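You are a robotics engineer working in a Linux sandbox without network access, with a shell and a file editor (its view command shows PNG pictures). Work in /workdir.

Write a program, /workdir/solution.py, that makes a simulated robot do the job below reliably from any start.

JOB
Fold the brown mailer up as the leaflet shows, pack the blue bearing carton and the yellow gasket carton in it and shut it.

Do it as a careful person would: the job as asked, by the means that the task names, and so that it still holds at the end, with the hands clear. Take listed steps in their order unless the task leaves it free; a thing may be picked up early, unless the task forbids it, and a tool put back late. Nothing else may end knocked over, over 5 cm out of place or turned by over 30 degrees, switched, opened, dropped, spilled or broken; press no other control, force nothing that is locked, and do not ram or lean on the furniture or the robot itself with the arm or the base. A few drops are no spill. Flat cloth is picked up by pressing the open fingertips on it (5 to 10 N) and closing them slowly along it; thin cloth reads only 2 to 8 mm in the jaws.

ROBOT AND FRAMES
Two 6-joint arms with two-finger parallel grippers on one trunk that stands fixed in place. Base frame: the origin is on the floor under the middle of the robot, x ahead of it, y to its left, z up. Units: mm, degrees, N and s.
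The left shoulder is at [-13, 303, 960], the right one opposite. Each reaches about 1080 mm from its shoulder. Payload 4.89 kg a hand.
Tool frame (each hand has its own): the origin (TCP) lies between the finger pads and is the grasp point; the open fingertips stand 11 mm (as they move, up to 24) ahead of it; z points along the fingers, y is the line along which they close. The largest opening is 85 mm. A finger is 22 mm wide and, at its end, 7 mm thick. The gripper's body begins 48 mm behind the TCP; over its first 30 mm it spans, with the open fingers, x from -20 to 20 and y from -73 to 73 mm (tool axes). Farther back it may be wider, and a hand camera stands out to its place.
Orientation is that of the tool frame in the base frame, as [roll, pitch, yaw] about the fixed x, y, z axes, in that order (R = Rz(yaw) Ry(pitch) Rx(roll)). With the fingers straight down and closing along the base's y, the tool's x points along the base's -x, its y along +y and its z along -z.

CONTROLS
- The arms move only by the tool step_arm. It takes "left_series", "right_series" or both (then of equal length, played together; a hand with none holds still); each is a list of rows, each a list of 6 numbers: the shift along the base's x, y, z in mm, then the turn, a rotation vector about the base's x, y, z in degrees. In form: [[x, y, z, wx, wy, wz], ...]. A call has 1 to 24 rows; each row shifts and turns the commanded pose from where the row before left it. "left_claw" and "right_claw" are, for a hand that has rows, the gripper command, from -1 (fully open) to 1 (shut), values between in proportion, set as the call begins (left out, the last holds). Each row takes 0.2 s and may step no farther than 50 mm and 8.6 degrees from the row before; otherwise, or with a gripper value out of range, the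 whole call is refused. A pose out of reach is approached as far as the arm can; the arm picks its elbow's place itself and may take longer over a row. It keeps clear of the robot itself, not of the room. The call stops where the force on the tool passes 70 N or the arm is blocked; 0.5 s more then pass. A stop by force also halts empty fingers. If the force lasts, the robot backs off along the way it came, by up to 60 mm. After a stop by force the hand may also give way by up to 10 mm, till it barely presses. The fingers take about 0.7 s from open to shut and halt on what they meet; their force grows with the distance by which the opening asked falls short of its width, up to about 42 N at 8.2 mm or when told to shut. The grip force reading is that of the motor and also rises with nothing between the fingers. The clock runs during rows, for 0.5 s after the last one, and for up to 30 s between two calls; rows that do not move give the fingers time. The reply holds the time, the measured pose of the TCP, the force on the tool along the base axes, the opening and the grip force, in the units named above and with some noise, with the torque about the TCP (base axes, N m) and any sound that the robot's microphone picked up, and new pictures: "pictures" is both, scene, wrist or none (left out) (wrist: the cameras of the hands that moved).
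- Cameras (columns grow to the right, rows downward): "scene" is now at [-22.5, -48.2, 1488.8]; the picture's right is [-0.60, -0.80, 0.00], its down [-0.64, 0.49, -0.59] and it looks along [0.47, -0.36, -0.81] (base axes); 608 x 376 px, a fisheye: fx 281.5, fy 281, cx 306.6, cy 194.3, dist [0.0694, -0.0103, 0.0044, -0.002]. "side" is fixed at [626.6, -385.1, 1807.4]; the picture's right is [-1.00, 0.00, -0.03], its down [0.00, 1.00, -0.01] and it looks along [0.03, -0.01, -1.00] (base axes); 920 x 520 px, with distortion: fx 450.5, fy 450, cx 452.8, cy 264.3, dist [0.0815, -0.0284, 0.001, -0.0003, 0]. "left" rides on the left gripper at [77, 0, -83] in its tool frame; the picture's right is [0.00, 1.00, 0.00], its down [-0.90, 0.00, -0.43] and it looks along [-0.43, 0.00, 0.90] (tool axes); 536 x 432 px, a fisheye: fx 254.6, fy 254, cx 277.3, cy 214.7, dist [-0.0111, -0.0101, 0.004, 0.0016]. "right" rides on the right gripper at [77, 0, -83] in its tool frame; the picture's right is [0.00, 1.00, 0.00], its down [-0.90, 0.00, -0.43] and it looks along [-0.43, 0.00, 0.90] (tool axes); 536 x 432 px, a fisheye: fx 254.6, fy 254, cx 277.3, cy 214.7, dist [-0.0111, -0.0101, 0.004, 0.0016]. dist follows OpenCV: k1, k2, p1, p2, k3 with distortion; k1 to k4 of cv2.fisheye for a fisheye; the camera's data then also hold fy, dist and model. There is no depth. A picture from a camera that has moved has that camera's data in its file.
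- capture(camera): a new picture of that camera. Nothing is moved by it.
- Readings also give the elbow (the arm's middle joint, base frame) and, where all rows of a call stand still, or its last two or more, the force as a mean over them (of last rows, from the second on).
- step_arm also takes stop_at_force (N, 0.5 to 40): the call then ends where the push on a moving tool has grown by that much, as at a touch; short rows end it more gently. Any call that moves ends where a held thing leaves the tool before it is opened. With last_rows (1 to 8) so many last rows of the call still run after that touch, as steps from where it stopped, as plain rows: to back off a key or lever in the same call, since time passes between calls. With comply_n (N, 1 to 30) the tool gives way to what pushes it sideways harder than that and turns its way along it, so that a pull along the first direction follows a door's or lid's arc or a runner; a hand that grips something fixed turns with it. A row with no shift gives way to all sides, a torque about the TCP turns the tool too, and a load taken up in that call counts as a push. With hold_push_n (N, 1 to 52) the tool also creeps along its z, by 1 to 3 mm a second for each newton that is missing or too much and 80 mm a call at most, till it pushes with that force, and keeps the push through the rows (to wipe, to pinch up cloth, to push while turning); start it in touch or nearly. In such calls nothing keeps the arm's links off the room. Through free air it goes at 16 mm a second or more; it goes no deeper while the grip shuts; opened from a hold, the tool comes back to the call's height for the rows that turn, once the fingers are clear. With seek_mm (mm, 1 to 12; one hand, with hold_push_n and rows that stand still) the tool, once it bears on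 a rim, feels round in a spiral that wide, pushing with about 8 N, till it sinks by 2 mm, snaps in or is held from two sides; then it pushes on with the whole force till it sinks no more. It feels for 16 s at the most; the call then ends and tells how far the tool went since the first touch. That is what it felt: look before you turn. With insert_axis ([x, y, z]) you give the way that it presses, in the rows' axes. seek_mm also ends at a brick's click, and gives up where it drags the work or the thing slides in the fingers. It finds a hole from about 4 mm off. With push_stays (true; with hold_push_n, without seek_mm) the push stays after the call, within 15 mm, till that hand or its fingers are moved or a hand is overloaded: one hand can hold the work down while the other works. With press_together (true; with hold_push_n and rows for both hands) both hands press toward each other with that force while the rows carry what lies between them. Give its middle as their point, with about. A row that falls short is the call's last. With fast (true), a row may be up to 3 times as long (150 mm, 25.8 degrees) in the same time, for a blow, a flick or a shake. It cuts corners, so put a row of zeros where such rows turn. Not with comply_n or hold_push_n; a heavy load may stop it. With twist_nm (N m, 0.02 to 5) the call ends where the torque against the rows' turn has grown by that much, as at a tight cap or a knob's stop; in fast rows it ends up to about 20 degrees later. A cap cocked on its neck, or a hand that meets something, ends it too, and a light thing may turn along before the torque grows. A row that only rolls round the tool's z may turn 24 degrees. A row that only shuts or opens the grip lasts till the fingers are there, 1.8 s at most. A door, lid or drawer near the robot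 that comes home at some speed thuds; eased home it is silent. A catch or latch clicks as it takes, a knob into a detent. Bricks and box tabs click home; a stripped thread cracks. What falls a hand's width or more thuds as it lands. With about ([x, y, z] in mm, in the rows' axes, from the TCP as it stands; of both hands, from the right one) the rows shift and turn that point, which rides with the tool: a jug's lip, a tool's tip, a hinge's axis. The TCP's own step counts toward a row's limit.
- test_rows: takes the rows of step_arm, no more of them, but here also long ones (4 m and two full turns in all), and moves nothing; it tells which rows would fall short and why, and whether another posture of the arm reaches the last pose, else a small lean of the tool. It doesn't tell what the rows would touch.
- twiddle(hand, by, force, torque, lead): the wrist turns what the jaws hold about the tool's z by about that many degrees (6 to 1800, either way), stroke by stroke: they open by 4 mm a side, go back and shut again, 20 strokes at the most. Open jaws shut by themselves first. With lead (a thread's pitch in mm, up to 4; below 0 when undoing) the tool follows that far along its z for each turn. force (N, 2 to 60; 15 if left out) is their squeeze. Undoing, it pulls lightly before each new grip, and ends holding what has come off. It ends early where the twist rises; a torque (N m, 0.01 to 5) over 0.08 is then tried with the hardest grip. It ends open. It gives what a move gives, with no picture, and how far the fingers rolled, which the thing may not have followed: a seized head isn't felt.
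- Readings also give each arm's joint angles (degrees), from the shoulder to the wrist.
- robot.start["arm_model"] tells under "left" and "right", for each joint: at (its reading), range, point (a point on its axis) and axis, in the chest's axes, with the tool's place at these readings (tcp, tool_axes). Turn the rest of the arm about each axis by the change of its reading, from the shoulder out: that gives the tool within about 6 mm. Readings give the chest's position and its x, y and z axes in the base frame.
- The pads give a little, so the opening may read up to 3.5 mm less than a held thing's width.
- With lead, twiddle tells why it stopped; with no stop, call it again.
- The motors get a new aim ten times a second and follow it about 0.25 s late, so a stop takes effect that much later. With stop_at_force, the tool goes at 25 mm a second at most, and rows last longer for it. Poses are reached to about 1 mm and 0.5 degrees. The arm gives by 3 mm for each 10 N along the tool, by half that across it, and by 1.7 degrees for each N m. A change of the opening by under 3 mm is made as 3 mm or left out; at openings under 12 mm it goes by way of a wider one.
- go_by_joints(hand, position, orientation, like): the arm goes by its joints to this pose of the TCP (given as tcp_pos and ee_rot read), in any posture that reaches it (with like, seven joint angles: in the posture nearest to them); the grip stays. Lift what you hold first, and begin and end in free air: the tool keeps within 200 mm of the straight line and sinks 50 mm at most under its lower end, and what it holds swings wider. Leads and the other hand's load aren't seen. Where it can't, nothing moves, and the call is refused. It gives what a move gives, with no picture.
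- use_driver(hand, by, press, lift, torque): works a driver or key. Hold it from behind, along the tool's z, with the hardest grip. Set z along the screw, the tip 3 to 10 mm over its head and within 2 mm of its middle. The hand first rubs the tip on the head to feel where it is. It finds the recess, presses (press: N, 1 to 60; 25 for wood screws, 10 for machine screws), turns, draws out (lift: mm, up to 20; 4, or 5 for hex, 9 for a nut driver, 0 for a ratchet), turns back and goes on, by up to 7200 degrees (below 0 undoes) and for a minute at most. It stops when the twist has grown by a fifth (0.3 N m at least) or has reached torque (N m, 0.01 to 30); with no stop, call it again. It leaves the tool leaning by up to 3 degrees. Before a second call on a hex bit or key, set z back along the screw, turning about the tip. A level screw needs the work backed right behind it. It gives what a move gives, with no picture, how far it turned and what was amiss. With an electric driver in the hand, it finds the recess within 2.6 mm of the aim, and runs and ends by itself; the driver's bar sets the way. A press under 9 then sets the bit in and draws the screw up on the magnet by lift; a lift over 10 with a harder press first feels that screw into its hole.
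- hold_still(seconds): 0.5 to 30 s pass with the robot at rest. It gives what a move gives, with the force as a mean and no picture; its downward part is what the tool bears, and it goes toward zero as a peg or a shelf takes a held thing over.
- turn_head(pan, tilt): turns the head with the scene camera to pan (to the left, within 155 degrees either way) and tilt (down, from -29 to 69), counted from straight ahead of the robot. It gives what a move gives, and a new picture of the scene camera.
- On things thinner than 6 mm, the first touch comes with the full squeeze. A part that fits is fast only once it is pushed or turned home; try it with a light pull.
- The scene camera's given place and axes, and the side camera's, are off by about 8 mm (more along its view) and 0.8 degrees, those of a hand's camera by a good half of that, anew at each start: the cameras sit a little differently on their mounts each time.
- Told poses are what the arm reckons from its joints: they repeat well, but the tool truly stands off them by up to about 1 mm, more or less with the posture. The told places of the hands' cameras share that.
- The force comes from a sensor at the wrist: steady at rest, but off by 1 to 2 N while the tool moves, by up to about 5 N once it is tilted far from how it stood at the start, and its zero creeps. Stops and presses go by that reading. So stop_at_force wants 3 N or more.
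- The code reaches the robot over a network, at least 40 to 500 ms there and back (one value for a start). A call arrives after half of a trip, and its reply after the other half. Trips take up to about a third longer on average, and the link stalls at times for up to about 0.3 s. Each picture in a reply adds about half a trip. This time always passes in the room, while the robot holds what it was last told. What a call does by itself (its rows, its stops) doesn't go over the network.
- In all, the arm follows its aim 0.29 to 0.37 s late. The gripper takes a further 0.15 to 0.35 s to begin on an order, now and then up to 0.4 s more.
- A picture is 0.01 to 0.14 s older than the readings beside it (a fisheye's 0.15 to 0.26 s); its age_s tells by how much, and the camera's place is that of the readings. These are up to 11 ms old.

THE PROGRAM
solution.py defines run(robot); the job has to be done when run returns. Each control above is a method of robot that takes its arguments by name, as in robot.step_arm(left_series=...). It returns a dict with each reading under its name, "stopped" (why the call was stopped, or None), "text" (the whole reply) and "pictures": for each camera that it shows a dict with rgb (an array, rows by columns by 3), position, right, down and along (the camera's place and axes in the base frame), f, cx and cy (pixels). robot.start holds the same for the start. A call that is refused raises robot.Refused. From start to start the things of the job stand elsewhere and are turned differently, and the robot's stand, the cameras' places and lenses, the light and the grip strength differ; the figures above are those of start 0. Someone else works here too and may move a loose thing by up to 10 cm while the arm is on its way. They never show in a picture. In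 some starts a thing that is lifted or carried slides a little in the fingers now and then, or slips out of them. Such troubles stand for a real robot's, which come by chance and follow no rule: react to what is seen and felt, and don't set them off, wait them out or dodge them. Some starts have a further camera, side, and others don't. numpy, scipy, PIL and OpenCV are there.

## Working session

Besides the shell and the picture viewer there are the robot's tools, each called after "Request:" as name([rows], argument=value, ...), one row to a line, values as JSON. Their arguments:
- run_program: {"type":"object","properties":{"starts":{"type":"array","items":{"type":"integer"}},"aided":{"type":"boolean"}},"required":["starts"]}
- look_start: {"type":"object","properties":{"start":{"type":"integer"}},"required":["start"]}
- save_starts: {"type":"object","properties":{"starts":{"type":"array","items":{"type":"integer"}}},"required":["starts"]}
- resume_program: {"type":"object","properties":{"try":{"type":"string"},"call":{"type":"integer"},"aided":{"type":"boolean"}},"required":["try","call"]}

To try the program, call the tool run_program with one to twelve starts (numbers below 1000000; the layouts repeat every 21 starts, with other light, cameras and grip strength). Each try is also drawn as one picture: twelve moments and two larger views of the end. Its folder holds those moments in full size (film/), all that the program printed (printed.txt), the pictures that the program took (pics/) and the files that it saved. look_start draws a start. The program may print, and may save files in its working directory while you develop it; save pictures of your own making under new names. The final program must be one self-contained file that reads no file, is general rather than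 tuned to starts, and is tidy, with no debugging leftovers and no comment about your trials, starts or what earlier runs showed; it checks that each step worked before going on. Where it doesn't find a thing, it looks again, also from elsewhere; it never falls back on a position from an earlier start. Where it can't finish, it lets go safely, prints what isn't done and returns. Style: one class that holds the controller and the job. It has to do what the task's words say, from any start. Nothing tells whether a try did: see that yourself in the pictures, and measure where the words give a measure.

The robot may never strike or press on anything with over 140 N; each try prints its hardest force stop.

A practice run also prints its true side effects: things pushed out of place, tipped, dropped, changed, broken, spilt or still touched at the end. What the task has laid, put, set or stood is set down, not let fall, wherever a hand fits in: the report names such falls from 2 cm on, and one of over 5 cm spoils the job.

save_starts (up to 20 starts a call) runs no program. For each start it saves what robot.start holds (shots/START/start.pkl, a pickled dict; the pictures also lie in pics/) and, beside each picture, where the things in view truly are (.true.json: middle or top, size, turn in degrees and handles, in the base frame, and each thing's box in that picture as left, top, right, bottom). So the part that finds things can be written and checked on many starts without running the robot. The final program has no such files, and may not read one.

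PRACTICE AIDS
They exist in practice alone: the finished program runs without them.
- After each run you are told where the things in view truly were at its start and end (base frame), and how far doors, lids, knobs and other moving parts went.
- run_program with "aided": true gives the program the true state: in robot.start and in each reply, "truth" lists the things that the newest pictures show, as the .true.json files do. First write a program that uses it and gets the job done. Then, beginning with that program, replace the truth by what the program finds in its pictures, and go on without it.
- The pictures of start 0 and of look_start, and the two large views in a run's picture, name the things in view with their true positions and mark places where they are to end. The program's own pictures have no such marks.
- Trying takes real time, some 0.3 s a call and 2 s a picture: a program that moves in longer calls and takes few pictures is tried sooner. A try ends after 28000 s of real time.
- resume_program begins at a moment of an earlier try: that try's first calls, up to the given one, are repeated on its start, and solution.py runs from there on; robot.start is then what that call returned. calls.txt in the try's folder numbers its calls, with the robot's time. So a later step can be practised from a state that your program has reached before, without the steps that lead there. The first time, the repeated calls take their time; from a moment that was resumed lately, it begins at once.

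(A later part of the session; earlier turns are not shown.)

View /workdir/runs/066_start1004/film.png

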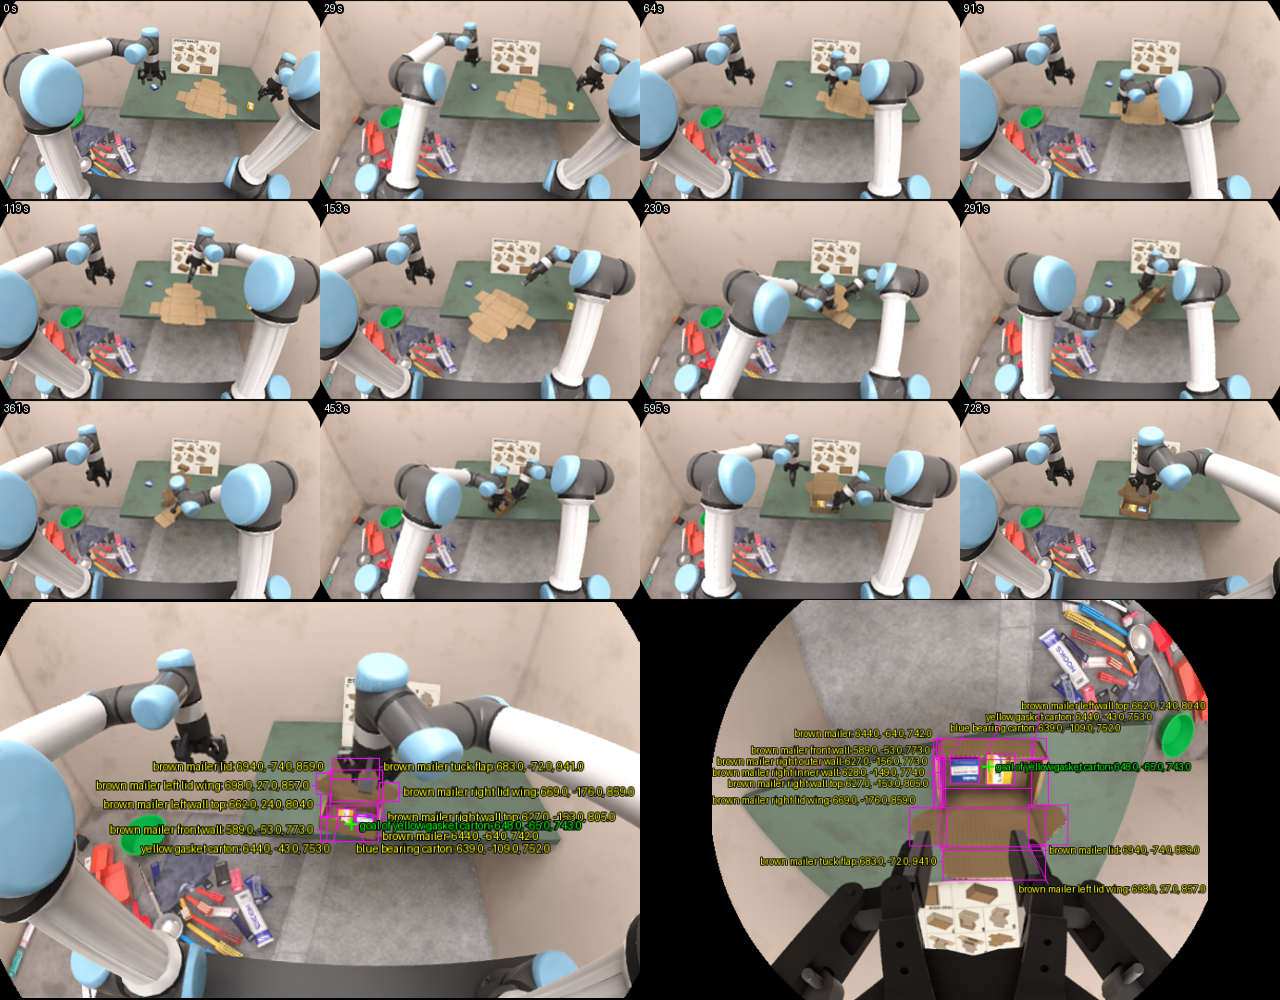

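```bash
cd /workdir; sed -n 276,470p src/d_job.py
```

```text
        # The back wall would give way to an ear pressed flat on it, so that ear is folded less and held longer.
        deepest, seconds = (164, 12) if end > 0 else (172, 0.5)
        self.move(LEFT, [self.ear_sweep(side, end, a) for a in [*np.arange(start, deepest - 4, 12), deepest]], mm=12)
        self.robot.hold_still(seconds=seconds)
        self.move(LEFT, [self.ear_sweep(side, end, a) for a in (160, 145, 130, 115, 100, 88, 75)], mm=12)
        self.move(LEFT, [self.shifted(self.aim[LEFT], (side * 50, 0, 70))])

    def straddle(self, side, corner, pitch, opening):
        """The pose with the jaws across a side wall and the inner pad's end at `corner` (outward, up)."""
        outward, up = np.asarray(corner) + opening / 2 * np.array([sin(pitch), -cos(pitch)])
        return self.tips((side * outward, 0, up), tool((-side * cos(pitch), 0, -sin(pitch)), -Y), opening)

    def side_sweep(self, side, angle, radius, pitch):
        """The pose in which the upper finger bears on the inner wall, which has turned by `angle` in all."""
        crease = np.array([HALF_X - RIM * (angle > 180), SKIN + SIDE * (angle >= 90)])
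        point = crease + radius * np.array([cos(angle), sin(angle)]) + SKIN * np.array([sin(angle), -cos(angle)])
        by_its_back = np.clip((100 + pitch - angle) / 20, 0, 1)
        return self.straddle(side, point + 7 * by_its_back * np.array([sin(pitch), -cos(pitch)]), pitch, 55)

    def roll_side(self, side):
        """Lift a side wall from below, roll it over the ears and close the jaws on the double wall."""
        under = self.side_sweep(side, -9, 117, 28)
        self.move(LEFT, [self.shifted(under, (side * 30, 0, 130)), self.shifted(under, (side * 30, 0, 0)), under], 55)
        for steps in ([(5, 117, 28), (20, 117, 28), (32, 115, 28), (45, 112, 28)],
                      [(58, 108, 30), (70, 105, 32), (80, 105, 33), (90, 42, 35)],
                      [(105, 42, 40), (120, 42, 45)], [(135, 42, 52), (150, 42, 58)],
                      [(165, 44, 64), (180, 46, 70)], [(190, 42, 76), (200, 44, 82), (212, 50, 90)]):
            self.move(LEFT, [self.side_sweep(side, *step) for step in steps], mm=12, rest=1)
        for opening, height, pitch in ((43, 32, 90), (31, 20, 92), (23, 12, 95)):
            lean = 37 * sin(pitch - 90)
            self.move(LEFT, [self.straddle(side, (HALF_X + 2 - opening + lean, height), pitch, opening)], opening, mm=4)

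    def seat_tabs(self, side):
        """Squeeze the double wall shut, lean the hand over it and press its top down with the palm."""
        def leaning(lean, y, height):
            return self.tips((side * EAR_X, y, height), tool((0, sin(lean), -cos(lean)), -Y), 10)

        self.move(LEFT, [self.straddle(side, (HALF_X - 9, 12), 95, 14)], 14, mm=2, rest=2)
        self.move(LEFT, [self.straddle(side, (HALF_X - 7, 12), 93, 11)], 0, mm=2, rest=4)
        self.grip(LEFT, 14)
        self.move(LEFT, [leaning(0, 0, 16), leaning(20, 14, 24), leaning(42, 28, 30)], mm=8, deg=5)
        self.grip(LEFT, 10)
        self.move(LEFT, [leaning(42, 28, 10)], mm=2, rest=3)
        self.grip(LEFT, 14)
        self.move(LEFT, [leaning(42, 28, 30), leaning(20, 14, 24), leaning(0, 0, 16)], mm=12)

    def lock_side(self, side):
        """Seat a side wall's tabs till they are heard to click, and let go."""
        self.clicks = 0
        for _ in range(3):
            self.seat_tabs(side)
            if self.clicks:
                break
        self.grip(LEFT, 45)
        self.back_off(LEFT, 85)
        if not self.clicks:
            raise RuntimeError("the tabs of a side wall did not click home")
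        self.fold.update({f"{SIDES[side]} {name}": 90 for name in ("outer", "top", "inner")}, back=90)

    def fold_side(self, side):
        """Fold both ears of a side in, roll the side wall over them and lock its tabs in the base."""
        ready = self.tips((side * 210, 0, 240), tool(-Z, -Y))[0]
        ears = {end: f"{SIDES[side]} {name} ear" for end, name in ((1, "back"), (-1, "front"))}
        flat = {ear: self.fold.get(ear, 0) for ear in ears.values()}
        for _ in range(3):
            self.move(LEFT, self.swing(LEFT, ready, self.yaw - 90), 0)
            for end, ear in ears.items():
                self.fold_ear(side, end, flat[ear] - 3 * (end > 0))
                self.fold[ear] = 90
            view = self.look_from_side(side, ["back"])
            ears = {end: ear for end, ear in ears.items() if self.sticks_out(view, {ear: flat[ear]})}
            if not ears:
                break
        else:
            raise RuntimeError("an ear does not stay folded in")
        self.move(LEFT, self.swing(LEFT, ready, self.yaw - 90))
        self.roll_side(side)
        self.lock_side(side)
        self.park(LEFT)

    def fold_sides(self):
        """Fold the right side, then the left, and turn the mailer's front to the robot."""
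        self.fold_side(1)
        self.carry_mailer(100, -45)
        self.let_go(RIGHT)
        self.retake_front(OVER_RIGHT, 190, ["lid", "tuck"])
        self.look_from_side(-1, ["left back ear"])
        self.fold_side(-1)
        self.carry_mailer(90, -90)
        self.let_go(RIGHT)

    # ------------------------------------------------------------------ packing

    def hand_for(self, thing):
        """The hand on the same side of the work place as a carton."""
        return LEFT if (self.cartons[thing][1] > -220 if thing in self.cartons else thing == "blue") else RIGHT

    def draw_nearer(self, hand, thing, distance):
        """Lay the shut fingertips on a carton and slide it that far toward the arm's base."""
        top = np.r_[self.cartons[thing], self.top + SIZES[thing][2]]
        bearing, lean = self.homeward(hand, top), 38
        way, axes = np.array([cos(bearing), sin(bearing), 0]), downward(bearing, lean)
        place = top - axes @ (11, 0, reach(0))
        self.move(hand, self.swing(hand, place + 30 * way + 50 * Z, bearing, lean), 0)
        self.move(hand, [self.backed((place, axes), 4)], mm=15)
        for shift, rest in ((0, 6), (distance, 1)):
            self.move(hand, [(self.aim[hand][0] + shift * way, axes)], mm=8, rest=rest, hold_push_n=6)
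            self.aim[hand] = self.commanded(hand)
        self.cartons[thing] = (top + distance * way)[:2]
        self.back_off(hand, 60)
        self.grip(hand, 85)

    def within_reach(self, hand, thing):
        """Find a carton and give its pose, once it lies near enough to be taken."""
        for _ in range(4):
            known = self.find_carton(hand, thing)
            distance = np.linalg.norm(self.cartons[thing] - ARM_BASES[hand][:2])
            if distance < 975:
                return known
            self.draw_nearer(hand, thing, distance - 930)
        raise RuntimeError(f"the {thing} carton is out of reach")

    def grasp(self, hand, thing, known):
        """The pose, width and lean for taking a carton: clear of the mailer's walls, across its short way and upright, if it can be."""
        options, walls = [], self.outline()
        walls = walls[walls[:, 2] > self.top + 25]
        for quarter, lean in itertools.product(range(4), range(0, 36, 3)):
            bearing, width = known["yaw"] + 90 * quarter, SIZES[thing][1 - quarter % 2]
            axes = downward(bearing, lean)
            place = np.array([known["x"], known["y"], self.top + 4.5 + 11 * sin(lean)]) - reach(width) * axes[:, 2]
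            roll = abs(wrap(bearing - self.homeward(hand, place)))
            if self.stretch(hand, (place + 60 * Z, axes)) < 905 and roll < 140:
                cramped = (np.abs((walls - place) @ axes) < GRIPPER).all(1).any()
                options.append((200 * cramped + 100 * (width > 60) + lean + roll / 60, (place, axes), width, lean))
        if not options:
            raise RuntimeError(f"the {thing} carton is out of reach")
        return min(options, key=lambda option: option[0])[1:]

    def pick(self, hand, thing, known):
        """Take a carton from the table. Gives the pose in which it was gripped."""
        for _ in range(4):
            (place, axes), width, lean = self.grasp(hand, thing, known)
            self.move(hand, self.swing(hand, place + 55 * Z, bearing_of(axes), lean), 85, rest=2)
            seen = self.fit_carton(self.picture(hand), thing, (known["x"], known["y"]), self.top)
            if not seen or np.hypot(seen["x"] - known["x"], seen["y"] - known["y"]) > 20:
                known = self.within_reach(hand, thing)
                continue
            known = {**seen, "yaw": known["yaw"] + wrap(seen["yaw"] - known["yaw"], 90)}
            low, width, _ = self.grasp(hand, thing, known)
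            if np.trace(low[1].T @ axes) < 2.9:
                continue
            self.move(hand, [(low[0] + 35 * Z, low[1])])
            if not self.move(hand, [low], mm=5, stop_at_force=6):
                self.grip(hand, min(width + 8, 85))
                if abs(self.grip(hand, width - 2.7) - width) < 1.8:
                    self.held, self.cartons[thing] = (hand, width), np.array([known["x"], known["y"]])
                    if self.carry([(low[0] + 12 * Z, low[1])]):
                        return low
            self.grip(hand, 85)
            self.rise(hand, low[0][2] + 60)
            known = self.within_reach(hand, thing)
        raise RuntimeError(f"the {thing} carton could not be taken")

    def carry(self, way, mm=30, **options):
        """Move the hand that holds a carton. Tells whether it still does; if not, it has been lifted clear."""
        hand, width = self.held
        stopped = self.move(hand, way, mm=mm, laden=True, **options)
        if self.reading[hand + "_opening"] < width - 1.9 or "left the tool" in str(stopped):
            self.held = None
            self.grip(hand, width + 6)
            self.rise(hand, self.top + 130)
        return self.held is not None

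    def set_down(self, depth):
        """Lower the held carton till it stands, by that much at most, and open the jaws a little."""
        hand, width = self.held
        place, axes = self.aim[hand]
        self.move(hand, [(place - depth * Z, axes)], mm=2, laden=True, stop_at_force=3)
        self.grip(hand, min(width + 6, 85))
        self.held = None

    def set_aside(self, thing, pose):
        """Take the held carton, which was gripped in that pose, to a free place that its hand reaches upright."""
        (hand, width), (place, axes), start = self.held, pose, np.r_[self.cartons[thing], 0]
        goal = self.free_spot(hand, start[:2], self.swept() + [(other, 90) for name, other in self.cartons.items() if name != thing])
        turn = wrap(self.homeward(hand, goal) - bearing_of(axes)) * (width < 60)
        if self.carry([(start + k * (np.r_[goal, 0] - start) + turned(Z, k * turn) @ (place - start) + 12 * Z, turned(Z, k * turn) @ axes)
                       for k in (0.25, 0.5, 0.75, 1)]):
            self.set_down(15)
            self.cartons[thing] = goal
            self.grip(hand, 85)
            self.rise(hand, self.top + 100)
        else:
            self.find_carton(hand, thing)
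```

```bash
cd /workdir; ls runs/066_start1004/pics/*.png | xargs -n1 basename | tr '\n' ' '; echo; head -c 600 runs/066_start1004/calls.txt; echo; tail -n 75 runs/066_start1004/calls.txt | cut -c1-260
```

```text
000_left.png 000_right.png 000_scene.png 000_side.png 006_left.png 009_right.png 012_left.png 017_left.png 022_left.png 024_left.png 051_right.png 062_right.png 066_left.png 068_left.png 071_left.png 076_right.png 078_right.png 081_right.png 098_right.png 112_right.png 137_left.png 154_left.png 190_right.png 197_left.png 212_left.png 244_right.png 248_left.png 250_left.png 259_left.png 266_left.png 274_left.png 278_right.png 280_right.png 289_right.png 296_right.png 298_right.png 343_left.png 345_left.png 347_left.png 355_right.png 357_right.png 359_right.png 368_right.png 370_right.png 372_right.png 
1 1.4 s step_arm
2 2.8 s step_arm
3 3.9 s step_arm
4 6.3 s step_arm
5 6.4 s capture
6 7.5 s step_arm
7 9.9 s step_arm
8 10.0 s capture
9 16.6 s step_arm
10 16.7 s capture
11 18.0 s step_arm
12 21.4 s step_arm
13 23.2 s step_arm
14 23.3 s capture
15 25.5 s step_arm
16 26.9 s step_arm
17 28.7 s step_arm
18 28.8 s capture
19 31.6 s step_arm
20 31.8 s capture
21 33.2 s step_arm
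22 35.4 s step_arm
23 37.9 s step_arm
24 44.5 s step_arm
25 45.7 s step_arm
26 47.5 s step_arm
27 50.0 s step_arm
28 52.2 s step_arm
29 54.7 s step_arm
30 55.9 s step_arm
31 57.5 s step_arm
32 60.3 s step_arm
33 63.7 s step
252 578.7 s step_arm
253 580.5 s step_arm
254 580.6 s capture
255 582.8 s step_arm
256 582.9 s capture
257 586.3 s step_arm
258 588.1 s step_arm
259 589.5 s step_arm
260 592.2 s step_arm
261 595.4 s step_arm
262 598.2 s step_arm
263 600.8 s step_arm
264 603.0 s step_arm
265 605.5 s step_arm
266 607.6 s step_arm
267 609.0 s step_arm
268 610.7 s step_arm
269 611.7 s step_arm
270 613.7 s step_arm
271 616.2 s step_arm
272 617.6 s step_arm
273 623.2 s step_arm
274 626.0 s step_arm
275 628.6 s step_arm
276 630.8 s step_arm
277 632.7 s step_arm
278 634.7 s step_arm
279 636.1 s step_arm
280 638.0 s step_arm
281 640.0 s step_arm
282 641.2 s step_arm
283 643.3 s step_arm
284 644.7 s step_arm
285 650.3 s step_arm
286 651.5 s step_arm
287 654.5 s step_arm
288 656.9 s step_arm
289 658.9 s step_arm
290 660.9 s step_arm
291 663.0 s step_arm
292 664.6 s step_arm
293 666.6 s step_arm
294 668.6 s step_arm
295 669.8 s step_arm
296 671.0 s step_arm
297 676.1 s step_arm
298 676.2 s capture
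299 678.7 s step_arm
300 678.8 s capture
301 681.9 s step_arm
302 682.0 s capture
303 685.1 s step_arm
304 686.5 s step_arm
305 687.8 s step_arm
306 691.0 s step_arm
307 694.5 s step_arm
308 698.1 s step_arm
309 698.2 s capture
310 700.7 s step_arm
311 700.8 s capture
312 703.9 s step_arm
313 704.0 s capture
314 707.3 s step_arm
315 709.1 s step_arm
316 710.5 s step_arm
317 712.9 s step_arm
318 715.3 s step_arm
319 716.8 s step_arm
320 718.3 s step_arm
321 721.9 s step_arm
322 722.0 s capture
323 724.6 s step_arm
324 724.7 s capture
325 727.8 s step_arm
326 727.9 s capture
```

```bash
cd /workdir; python3 - <<'E'
from PIL import Image, ImageDraw
import glob
names=['244_right','289_right','296_right','298_right','343_left','345_left','347_left','355_right','357_right']
W,H=536,432
im=Image.new('RGB',(W*3,H*3))
for i,n in enumerate(names):
    p=Image.open(f'runs/066_start1004/pics/{n}.png').convert('RGB'); ImageDraw.Draw(p).text((5,5),n,fill=(255,255,0)); im.paste(p,((i%3)*W,(i//3)*H))
im.save('tmp/v.png')
E
cat src/c_vision.py | sed -n 1,285p
```

```text
    # ------------------------------------------------------------------- seeing

    def classify(self, view):
        """Add masks of what a picture shows, judged by each pixel's tint against the table's."""
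        smooth = cv2.GaussianBlur(view["rgb"].astype(np.float32), (0, 0), 0.7)
        level, burnt = np.log(smooth + 4), smooth > 247     # an overexposed channel gives only a lower bound
        tint = np.stack([level[..., 0] - level[..., 1], level[..., 2] - level[..., 1]], -1)
        lit = (smooth[..., 1] > 56) & ~burnt.any(-1)
        bins = np.linspace(-0.5, 0.5, 101)
        counts = cv2.GaussianBlur(np.histogram2d(*tint[lit].T, [bins, bins])[0], (0, 0), 1.5)
        peaks = np.argwhere((counts == cv2.dilate(counts, np.ones((9, 9)))) & (counts > 0.08 * counts.max()))
        greenest = bins[min(peaks, key=sum)] + 0.005
        green = self.green.setdefault(view["hand"], greenest)
        near = lit & (np.linalg.norm(tint - green, axis=-1) < 0.05)
        if near.sum() > 5000:
            green = np.median(tint[near], 0)
            self.light[view["hand"]] = np.median(level[..., 1][near])
        red, blue = np.moveaxis(tint - green, -1, 0)
        bright = level[..., 1] - self.light.get(view["hand"], np.log(130))
        view["table"] = (np.hypot(red, blue) < 0.075) & (bright > -1)
        reddish = ((red - blue > 0.24) & (red > 0.1) & (red < 0.6)) | burnt[..., 0]
        warm = ((blue < -0.03) | (burnt[..., 1] & (smooth[..., 2] < 238))) & (blue > -0.38)
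        view["mailer"] = reddish & warm & (bright > -0.9)
        view["blue"] = (blue > 0.36) & (red < 0.1) & (bright > -1.4)
        yellowish = (blue < np.minimum(0.14 - 1.45 * red, -0.2)) & (red > -0.03) & (red < 0.5) & (bright > -1)      # also under glare
        view["yellow"] = (yellowish & (blue < -0.45)) | (cv2.erode(yellowish.astype(np.uint8), np.ones((3, 3))) > 0)
        shown = (bright > -0.5) | view["table"] | view["mailer"] | view["blue"] | view["yellow"]
        view["open"] = cv2.morphologyEx(shown.astype(np.uint8), cv2.MORPH_CLOSE, np.ones((3, 3))) > 0     # not behind the gripper
        return view

    def look(self, hand, target, distance, bearing=180, lean=10):
        """Aim a hand's camera at a point, from the side of that bearing, and take a picture."""
        toward = np.array([cos(bearing), sin(bearing), 0])
        for lean in np.arange(lean, 55, 3):
            axes = downward(bearing, lean - SIGHT)
            place = target + distance * (cos(lean) * Z + sin(lean) * toward) - axes @ CAMERA
            if self.stretch(hand, (place, axes)) < 885:
                break
        self.rise(hand, min(place[2], (self.top or place[2]) + 210))
        self.move(hand, self.swing(hand, place, bearing, lean - SIGHT), rest=2)
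        return self.picture(hand)

    def picture(self, hand):
        return self.classify({**self.robot.capture(camera=hand)["pictures"][hand], "hand": hand})

    def mapped(self, views, mask, height):
        """A mask of the pictures laid on the map: 1 where it holds, -1 where it doesn't, 0 where nothing was seen."""
        points = np.dstack([MAP, np.full(MAP.shape[:2], height)])
        votes = sum(sample(2.0 * view[mask] - view["open"], project(view, self.mounts, points)) for view in views)
        return np.clip(votes, -1, 1)

    def search(self, views, thing, known, yaws, span):
        """The place, within `span` of the one believed, and the yaw at which a thing's silhouette fits best."""
        votes = self.mapped(views, thing, known["z"])
        half = 20 if thing in SIZES else 85
        middle = np.array([known["x"], known["y"]])
        within = np.linalg.norm(MAP - middle, axis=-1) < span
        best = -np.inf, known
        for yaw in yaws:
            inside = silhouette(thing, {**known, "yaw": yaw}, eye(views[0], self.mounts)[0], middle - half * CELL, CELL, (2 * half + 1,) * 2)
            pattern = 2.0 * inside - cv2.dilate(inside, np.ones((7, 7)))
            scores = np.where(within, cv2.filter2D(votes, -1, pattern, borderType=cv2.BORDER_CONSTANT), -np.inf)
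            score = scores.max() / np.abs(pattern).sum()
            if score > best[0]:
                x, y = MAP[np.unravel_index(scores.argmax(), scores.shape)]
                best = score, {**known, "x": float(x), "y": float(y), "yaw": float(yaw)}
        return best

    def edges(self, view, thing, known, span):
        """Match the rim points on a thing's silhouette to edges in a picture, up to `span` pixels away.

        Gives the matched rows of rims(), their edges' pixels and normals, and how many points were in view.
        """
        rows = self.rims[thing]
        points, axes = posed(rows, placed(thing, known))
        along, place = np.einsum("nij,nj->ni", axes, rows[:, 4:7]), eye(view, known)[0]
        side, face, sight = np.cross(along, axes[..., 2]), axes[..., 2] * rows[:, 7:], place - points
        outward = np.cross(along, sight)
        outward *= np.sign((outward * (side + face)).sum(1, keepdims=True)) / np.linalg.norm(outward, axis=1, keepdims=True)
        bounding = (side * sight).sum(1) * (face * sight).sum(1) < 0
        corner = np.array([known["x"], known["y"]]) - 500
        hidden = silhouette(thing, known, place, corner, 1, (1000, 1000))
        for gap in (2.5, 5, 8):
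            bounding &= sample(hidden, on_plane(place, points + gap * outward, known["z"])[None] - corner)[0] == 0
        rows, points, outward, along = (part[bounding] for part in (rows, points, outward, along))
        pixels = project(view, known, points)
        normals = (project(view, known, points + along) - pixels)[:, ::-1] * [1, -1]
        normals *= np.sign((normals * (project(view, known, points + outward) - pixels)).sum(1, keepdims=True))
        normals /= np.linalg.norm(normals, axis=1, keepdims=True) + 1e-9

        def profile(image, steps):
            return sample(image, pixels[:, None] + steps[..., None] * normals[:, None])

        steps = np.arange(-span - 3, span + 3.1, 0.5)
        inside, clear = profile(view[thing], steps) > 0.5, profile(view["open"], steps) > 0.9
        leaving = inside[:, 2:-10] & inside[:, 5:-7] & ~inside[:, 6:-6] & ~inside[:, 9:-3] & clear[:, 9:-3] & clear[:, 12:]
        found = steps[6:-6][np.where(leaving, np.abs(steps[6:-6]), np.inf).argmin(1)]
        colours = profile(view["rgb"], found[:, None] + np.linspace(-2.5, 2.5, 11))
        contrast = colours[:, :1] - colours[:, -1:]
        share = ((colours - colours[:, -1:]) * contrast).sum(2) / ((contrast ** 2).sum(2) + 1e-6)
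        found = found - 2.75 + 0.5 * np.clip(share, 0, 1).sum(1)
        matched = leaving.any(1)
        in_view = (profile(view["open"], np.arange(-5.0, 6)) > 0.9).all(1) | matched
        return rows[matched], (pixels + found[:, None] * normals)[matched], normals[matched], in_view.sum()

    def fit(self, views, thing, known, spread, spans=(16, 10, 6, 4, 3, 3)):
        """Adjust the values named in `spread`, each uncertain by that much, till a thing's silhouette lies on the edges seen.

        Gives all values, and the share of the silhouette in view that then lies on an edge.
        """
        def misfit(steps):
            values = {**known, **{name: known[name] + step * spread[name] for name, step in zip(spread, steps)}}
            places = placed(thing, values)
            errors = [((project(view, values, posed(rows, places)[0]) - pixels) * normals).sum(1)
                      for view, (rows, pixels, normals, _) in zip(views, matches)]
            return np.concatenate(errors), values

        known = values = {**dict.fromkeys(PANELS, 0), **self.mounts, **known}
        steps, identity = np.zeros(len(spread)), np.eye(len(spread))
        for span in spans:
            matches = [self.edges(view, thing, values, span) for view in views]
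            errors = misfit(steps)[0]
            slopes = np.column_stack([(misfit(steps + 0.01 * row)[0] - errors) / 0.01 for row in identity])
            change = np.zeros(len(spread))
            for scale in (span / 2, span / 4, span / 4):
                weighted = slopes.T / (1 + ((errors + slopes @ change) / scale) ** 2) ** 2 / (1 + scale ** 2)
                change = -np.linalg.solve(weighted @ slopes + identity, weighted @ errors + steps)
            steps = steps + change
            errors, values = misfit(steps)
        return values, (np.abs(errors) < 1.5).sum() / max(sum(match[3] for match in matches), 60)

    def believed(self):
        """The mailer's place and angles, as fit() takes them."""
        return {"x": self.origin[0], "y": self.origin[1], "z": self.top, "yaw": self.yaw, **self.fold}

    def outline(self):
        """Points along the rims of the mailer's panels, as they are believed to stand."""
        return posed(self.rims["mailer"][::3], placed("mailer", self.believed()))[0]

    def adopt(self, known, loose=()):
        """Take over a fitted place of the mailer, and the angles of the `loose` creases."""
        self.origin = np.array([known["x"], known["y"], self.top])
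        self.yaw += wrap(known["yaw"] - self.yaw)
        self.fold.update({crease: known[crease] for crease in loose})

    def recognise(self, view, loose=()):
        """Update the mailer's place and the angles of the `loose` creases from a picture. Tells whether that worked."""
        spread = {"x": 8, "y": 8, "z": 0.7 if self.calibrated else 6, "yaw": 3, **dict.fromkeys(loose, 8)}
        known, share = self.fit([view], "mailer", self.believed(), spread)
        if share < 0.8:
            start = self.search([view], "mailer", self.believed(), self.yaw + np.arange(-180, 180, 6), 200)[1]
            known, share = max((known, share), self.fit([view], "mailer", start, spread), key=lambda result: result[1])
        if share >= 0.6:
            self.adopt(known, loose)
        return share >= 0.6

    def sticks_out(self, view, angles):
        """Whether a picture shows board where there should be none, but would be with the creases at these angles."""
        believed, other = (silhouette("mailer", {**self.believed(), **change}, eye(view, self.mounts)[0], MAP[0, 0], CELL, MAP.shape[:2])
                           for change in ({}, angles))
        return self.mapped([view], "mailer", self.top)[other > cv2.dilate(believed, np.ones((3, 3)))].sum() > 8

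    def locate(self, hand, bearing=180, loose=(), distance=330, lean=12, ahead=30):
        """Look at the mailer, at a point that far toward its lid, from up to three places."""
        target = self.origin + turned(Z, self.yaw) @ (0, ahead, 0)
        for farther, aside in ((0, 0), (50, 20), (100, -20)):
            view = self.look(hand, target, distance + farther, bearing + aside, lean)
            if self.recognise(view, loose):
                return view
        raise RuntimeError("the mailer is not seen in the shape that it should have")

    def survey(self):
        """Find the table and the flat blank from high above."""
        self.rise(LEFT, 1100)
        self.rise(RIGHT, 1100)
        for x, y, distance in ((800, -260, 470), (900, -150, 520), (850, -380, 520)):
            views = [self.look(SIDES[side], np.array([x, y - side * 260, 750]), distance, lean=20) for side in SIDES]
            starts = [self.search(views, "mailer", {"x": x, "y": y, "z": z, "yaw": 0}, range(-180, 180, 8), 550) for z in range(630, 880, 40)]
            score, known = max(starts, key=lambda result: result[0])
            if score > 0.45:
                break
        else:
            raise RuntimeError("the mailer's blank is not seen")
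        known = self.fit(views, "mailer", known, {"x": 20, "y": 20, "yaw": 10, "z": 30})[0]
        self.top, self.yaw = known["z"], 0
        self.adopt(known)
        green = (self.mapped(views, "table", self.top) > 0).astype(np.uint8)
        cells = MAP[cv2.morphologyEx(green, cv2.MORPH_OPEN, np.ones((9, 9))) > 0]
        self.edge = np.percentile(cells[:, 0], 0.5)
        self.ends = np.percentile(cells[cells[:, 0] < self.edge + 300, 1], [0.3, 99.7])
        for view in views:
            self.notice_cartons(view)

    def measure_edge(self, views):
        """Find the table's front edge near the mailer, in pictures from cameras that don't see the table's front face."""
        found = []
        across, along = self.edge + np.arange(-40, 40, 0.5), self.origin[1] + np.arange(-400, 400, 5)
        points = np.dstack([*np.meshgrid(across, along), np.full((len(along), len(across)), self.top)])
        for view in views:
            pixels = project(view, self.mounts, points)
            table, clear = sample(view["table"], pixels) > 0.5, sample(view["open"] & ~view["mailer"], pixels) > 0.5
            good = clear.all(1) & table[:, -10:].all(1) & ~table[:, :10].any(1)
            if view["position"][0] > self.edge - 25:
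                found += list(across[(~table[good]).sum(1)])
        if len(found) >= 15:
            self.edge = np.median(found)

    def calibrate(self):
        """Find how both hand cameras sit on their mounts, from views of the flat blank from several sides."""
        for enough in (0.85, 0.75, 0.65):
            views = []
            for hand, bearings in ((LEFT, (75, 145, 215)), (RIGHT, (255, 190, 115))):
                self.park(OTHER[hand])
                views += [self.look(hand, self.middle(), 330, bearing, 18) for bearing in bearings]
            spread = {"x": 10, "y": 10, "yaw": 2, "z": 0.3, **dict(zip(self.mounts, ([5] * 3 + [0.5] * 3) * 2))}
            known, share = self.fit(views, "mailer", {**self.believed(), **dict.fromkeys(self.mounts, 0)}, spread, (20, 14, 10, 6, 4, 3, 3))
            if share > enough:
                self.mounts, self.calibrated = {name: known[name] for name in self.mounts}, True
                self.adopt(known)
                return self.measure_edge(views)
            self.locate(RIGHT, distance=420)
        raise RuntimeError("the hand cameras' pictures of the blank don't agree")

    def bare(self, hand, place):
        """Whether the hand's camera shows nothing but the table round that place."""
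        view = self.picture(hand)
        self.notice_cartons(view)
        return self.mapped([view], "table", self.top)[np.linalg.norm(MAP - place, axis=-1) < 32].mean() > 0.7

    def spot(self, view, thing):
        """Roughly where a picture shows a carton on the table, or None."""
        on_table = (MAP[..., 0] > self.edge) & (MAP[..., 0] < self.edge + 600) & (MAP[..., 1] > self.ends[0]) & (MAP[..., 1] < self.ends[1])
        seen = (self.mapped([view], thing, self.top + SIZES[thing][2] / 2) > 0) & on_table
        blobs = cv2.morphologyEx(seen.astype(np.uint8), cv2.MORPH_CLOSE, np.ones((9, 9)))
        _, _, stats, middles = cv2.connectedComponentsWithStats(blobs)
        areas = stats[:, cv2.CC_STAT_AREA] * CELL ** 2
        areas[(areas > 12000) | (np.arange(len(areas)) == 0)] = 0
        return MAP[0, 0] + CELL * middles[areas.argmax()] if areas.max() > 1000 else None

    def notice_cartons(self, view, things=SIZES):
        """Note the rough places of the cartons that a picture shows."""
        for thing in things:
            place = self.spot(view, thing)
            if place is not None:
                self.cartons[thing] = place

    def fit_carton(self, view, thing, place, height):
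        """The exact pose of a carton that a picture shows near `place`, its bottom at that height; or None."""
        known = {"x": place[0], "y": place[1], "z": height, "yaw": 0, **self.mounts}
        ring = [(place[0] + 75 * cos(angle), place[1] + 75 * sin(angle), height + 10) for angle in range(0, 360, 20)]
        near = cv2.fillPoly(np.zeros(view[thing].shape, np.uint8), [project(view, known, np.array(ring)).astype(np.int32)], 1)
        coloured = cv2.findNonZero(cv2.morphologyEx(near * view[thing], cv2.MORPH_OPEN, np.ones((2, 2))))
        if coloured is None:
            return None
        whole = {**view, thing: cv2.fillConvexPoly(near * 0, cv2.convexHull(coloured), 1) > 0}
        known = self.search([whole], thing, known, range(0, 180, 6), 50)[1]
        known, share = self.fit([whole], thing, known, {"x": 5, "y": 5, "z": 1.5 if self.calibrated else 6, "yaw": 8}, (8, 6, 4, 3, 3))
        return known if share > 0.55 else None

    def find_carton(self, hand, thing):
        """The exact pose of a carton on the table: looks where it was last seen, then over the table."""
        side = 1 if hand == LEFT else -1
        sweep = [(self.edge + x, y) for x, y in ((150, 300 * side - 280), (300, 380 * side - 280), (150, 120 * side - 280))]
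        for place, distance in [(self.cartons.get(thing), 300)] * (thing in self.cartons) + [(place, 430) for place in sweep]:
            for _ in range(2):
                view = self.look(hand, np.array([*place, self.top]), distance, self.homeward(hand, place))
                aimed, place = place, self.spot(view, thing)
                if place is None:
                    break
                known = self.fit_carton(view, thing, place, self.top) if distance <= 300 and np.linalg.norm(place - aimed) < 70 else None
                if known:
                    self.cartons[thing] = np.array([known["x"], known["y"]])
                    return known
                distance = 280
        raise RuntimeError(f"the {thing} carton is not seen")

    def slid(self, view, thing):
        """How far the held carton has slid in the fingers toward the hand camera, judged by its nearer end."""
        hand, width = self.held
        place, axes = self.aim[hand]
        along = np.arange(-20, 76)
        points = np.dstack([*np.meshgrid(along, np.arange(-20, 21)), np.full((41, len(along)), reach(width) + 4.5)])
        seen = sample(view[thing], project(view, self.mounts, place + points @ axes.T)).mean(0) > 0.25
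        return along[seen].max() - SIZES[thing][0] / 2 if seen.any() else 0
```

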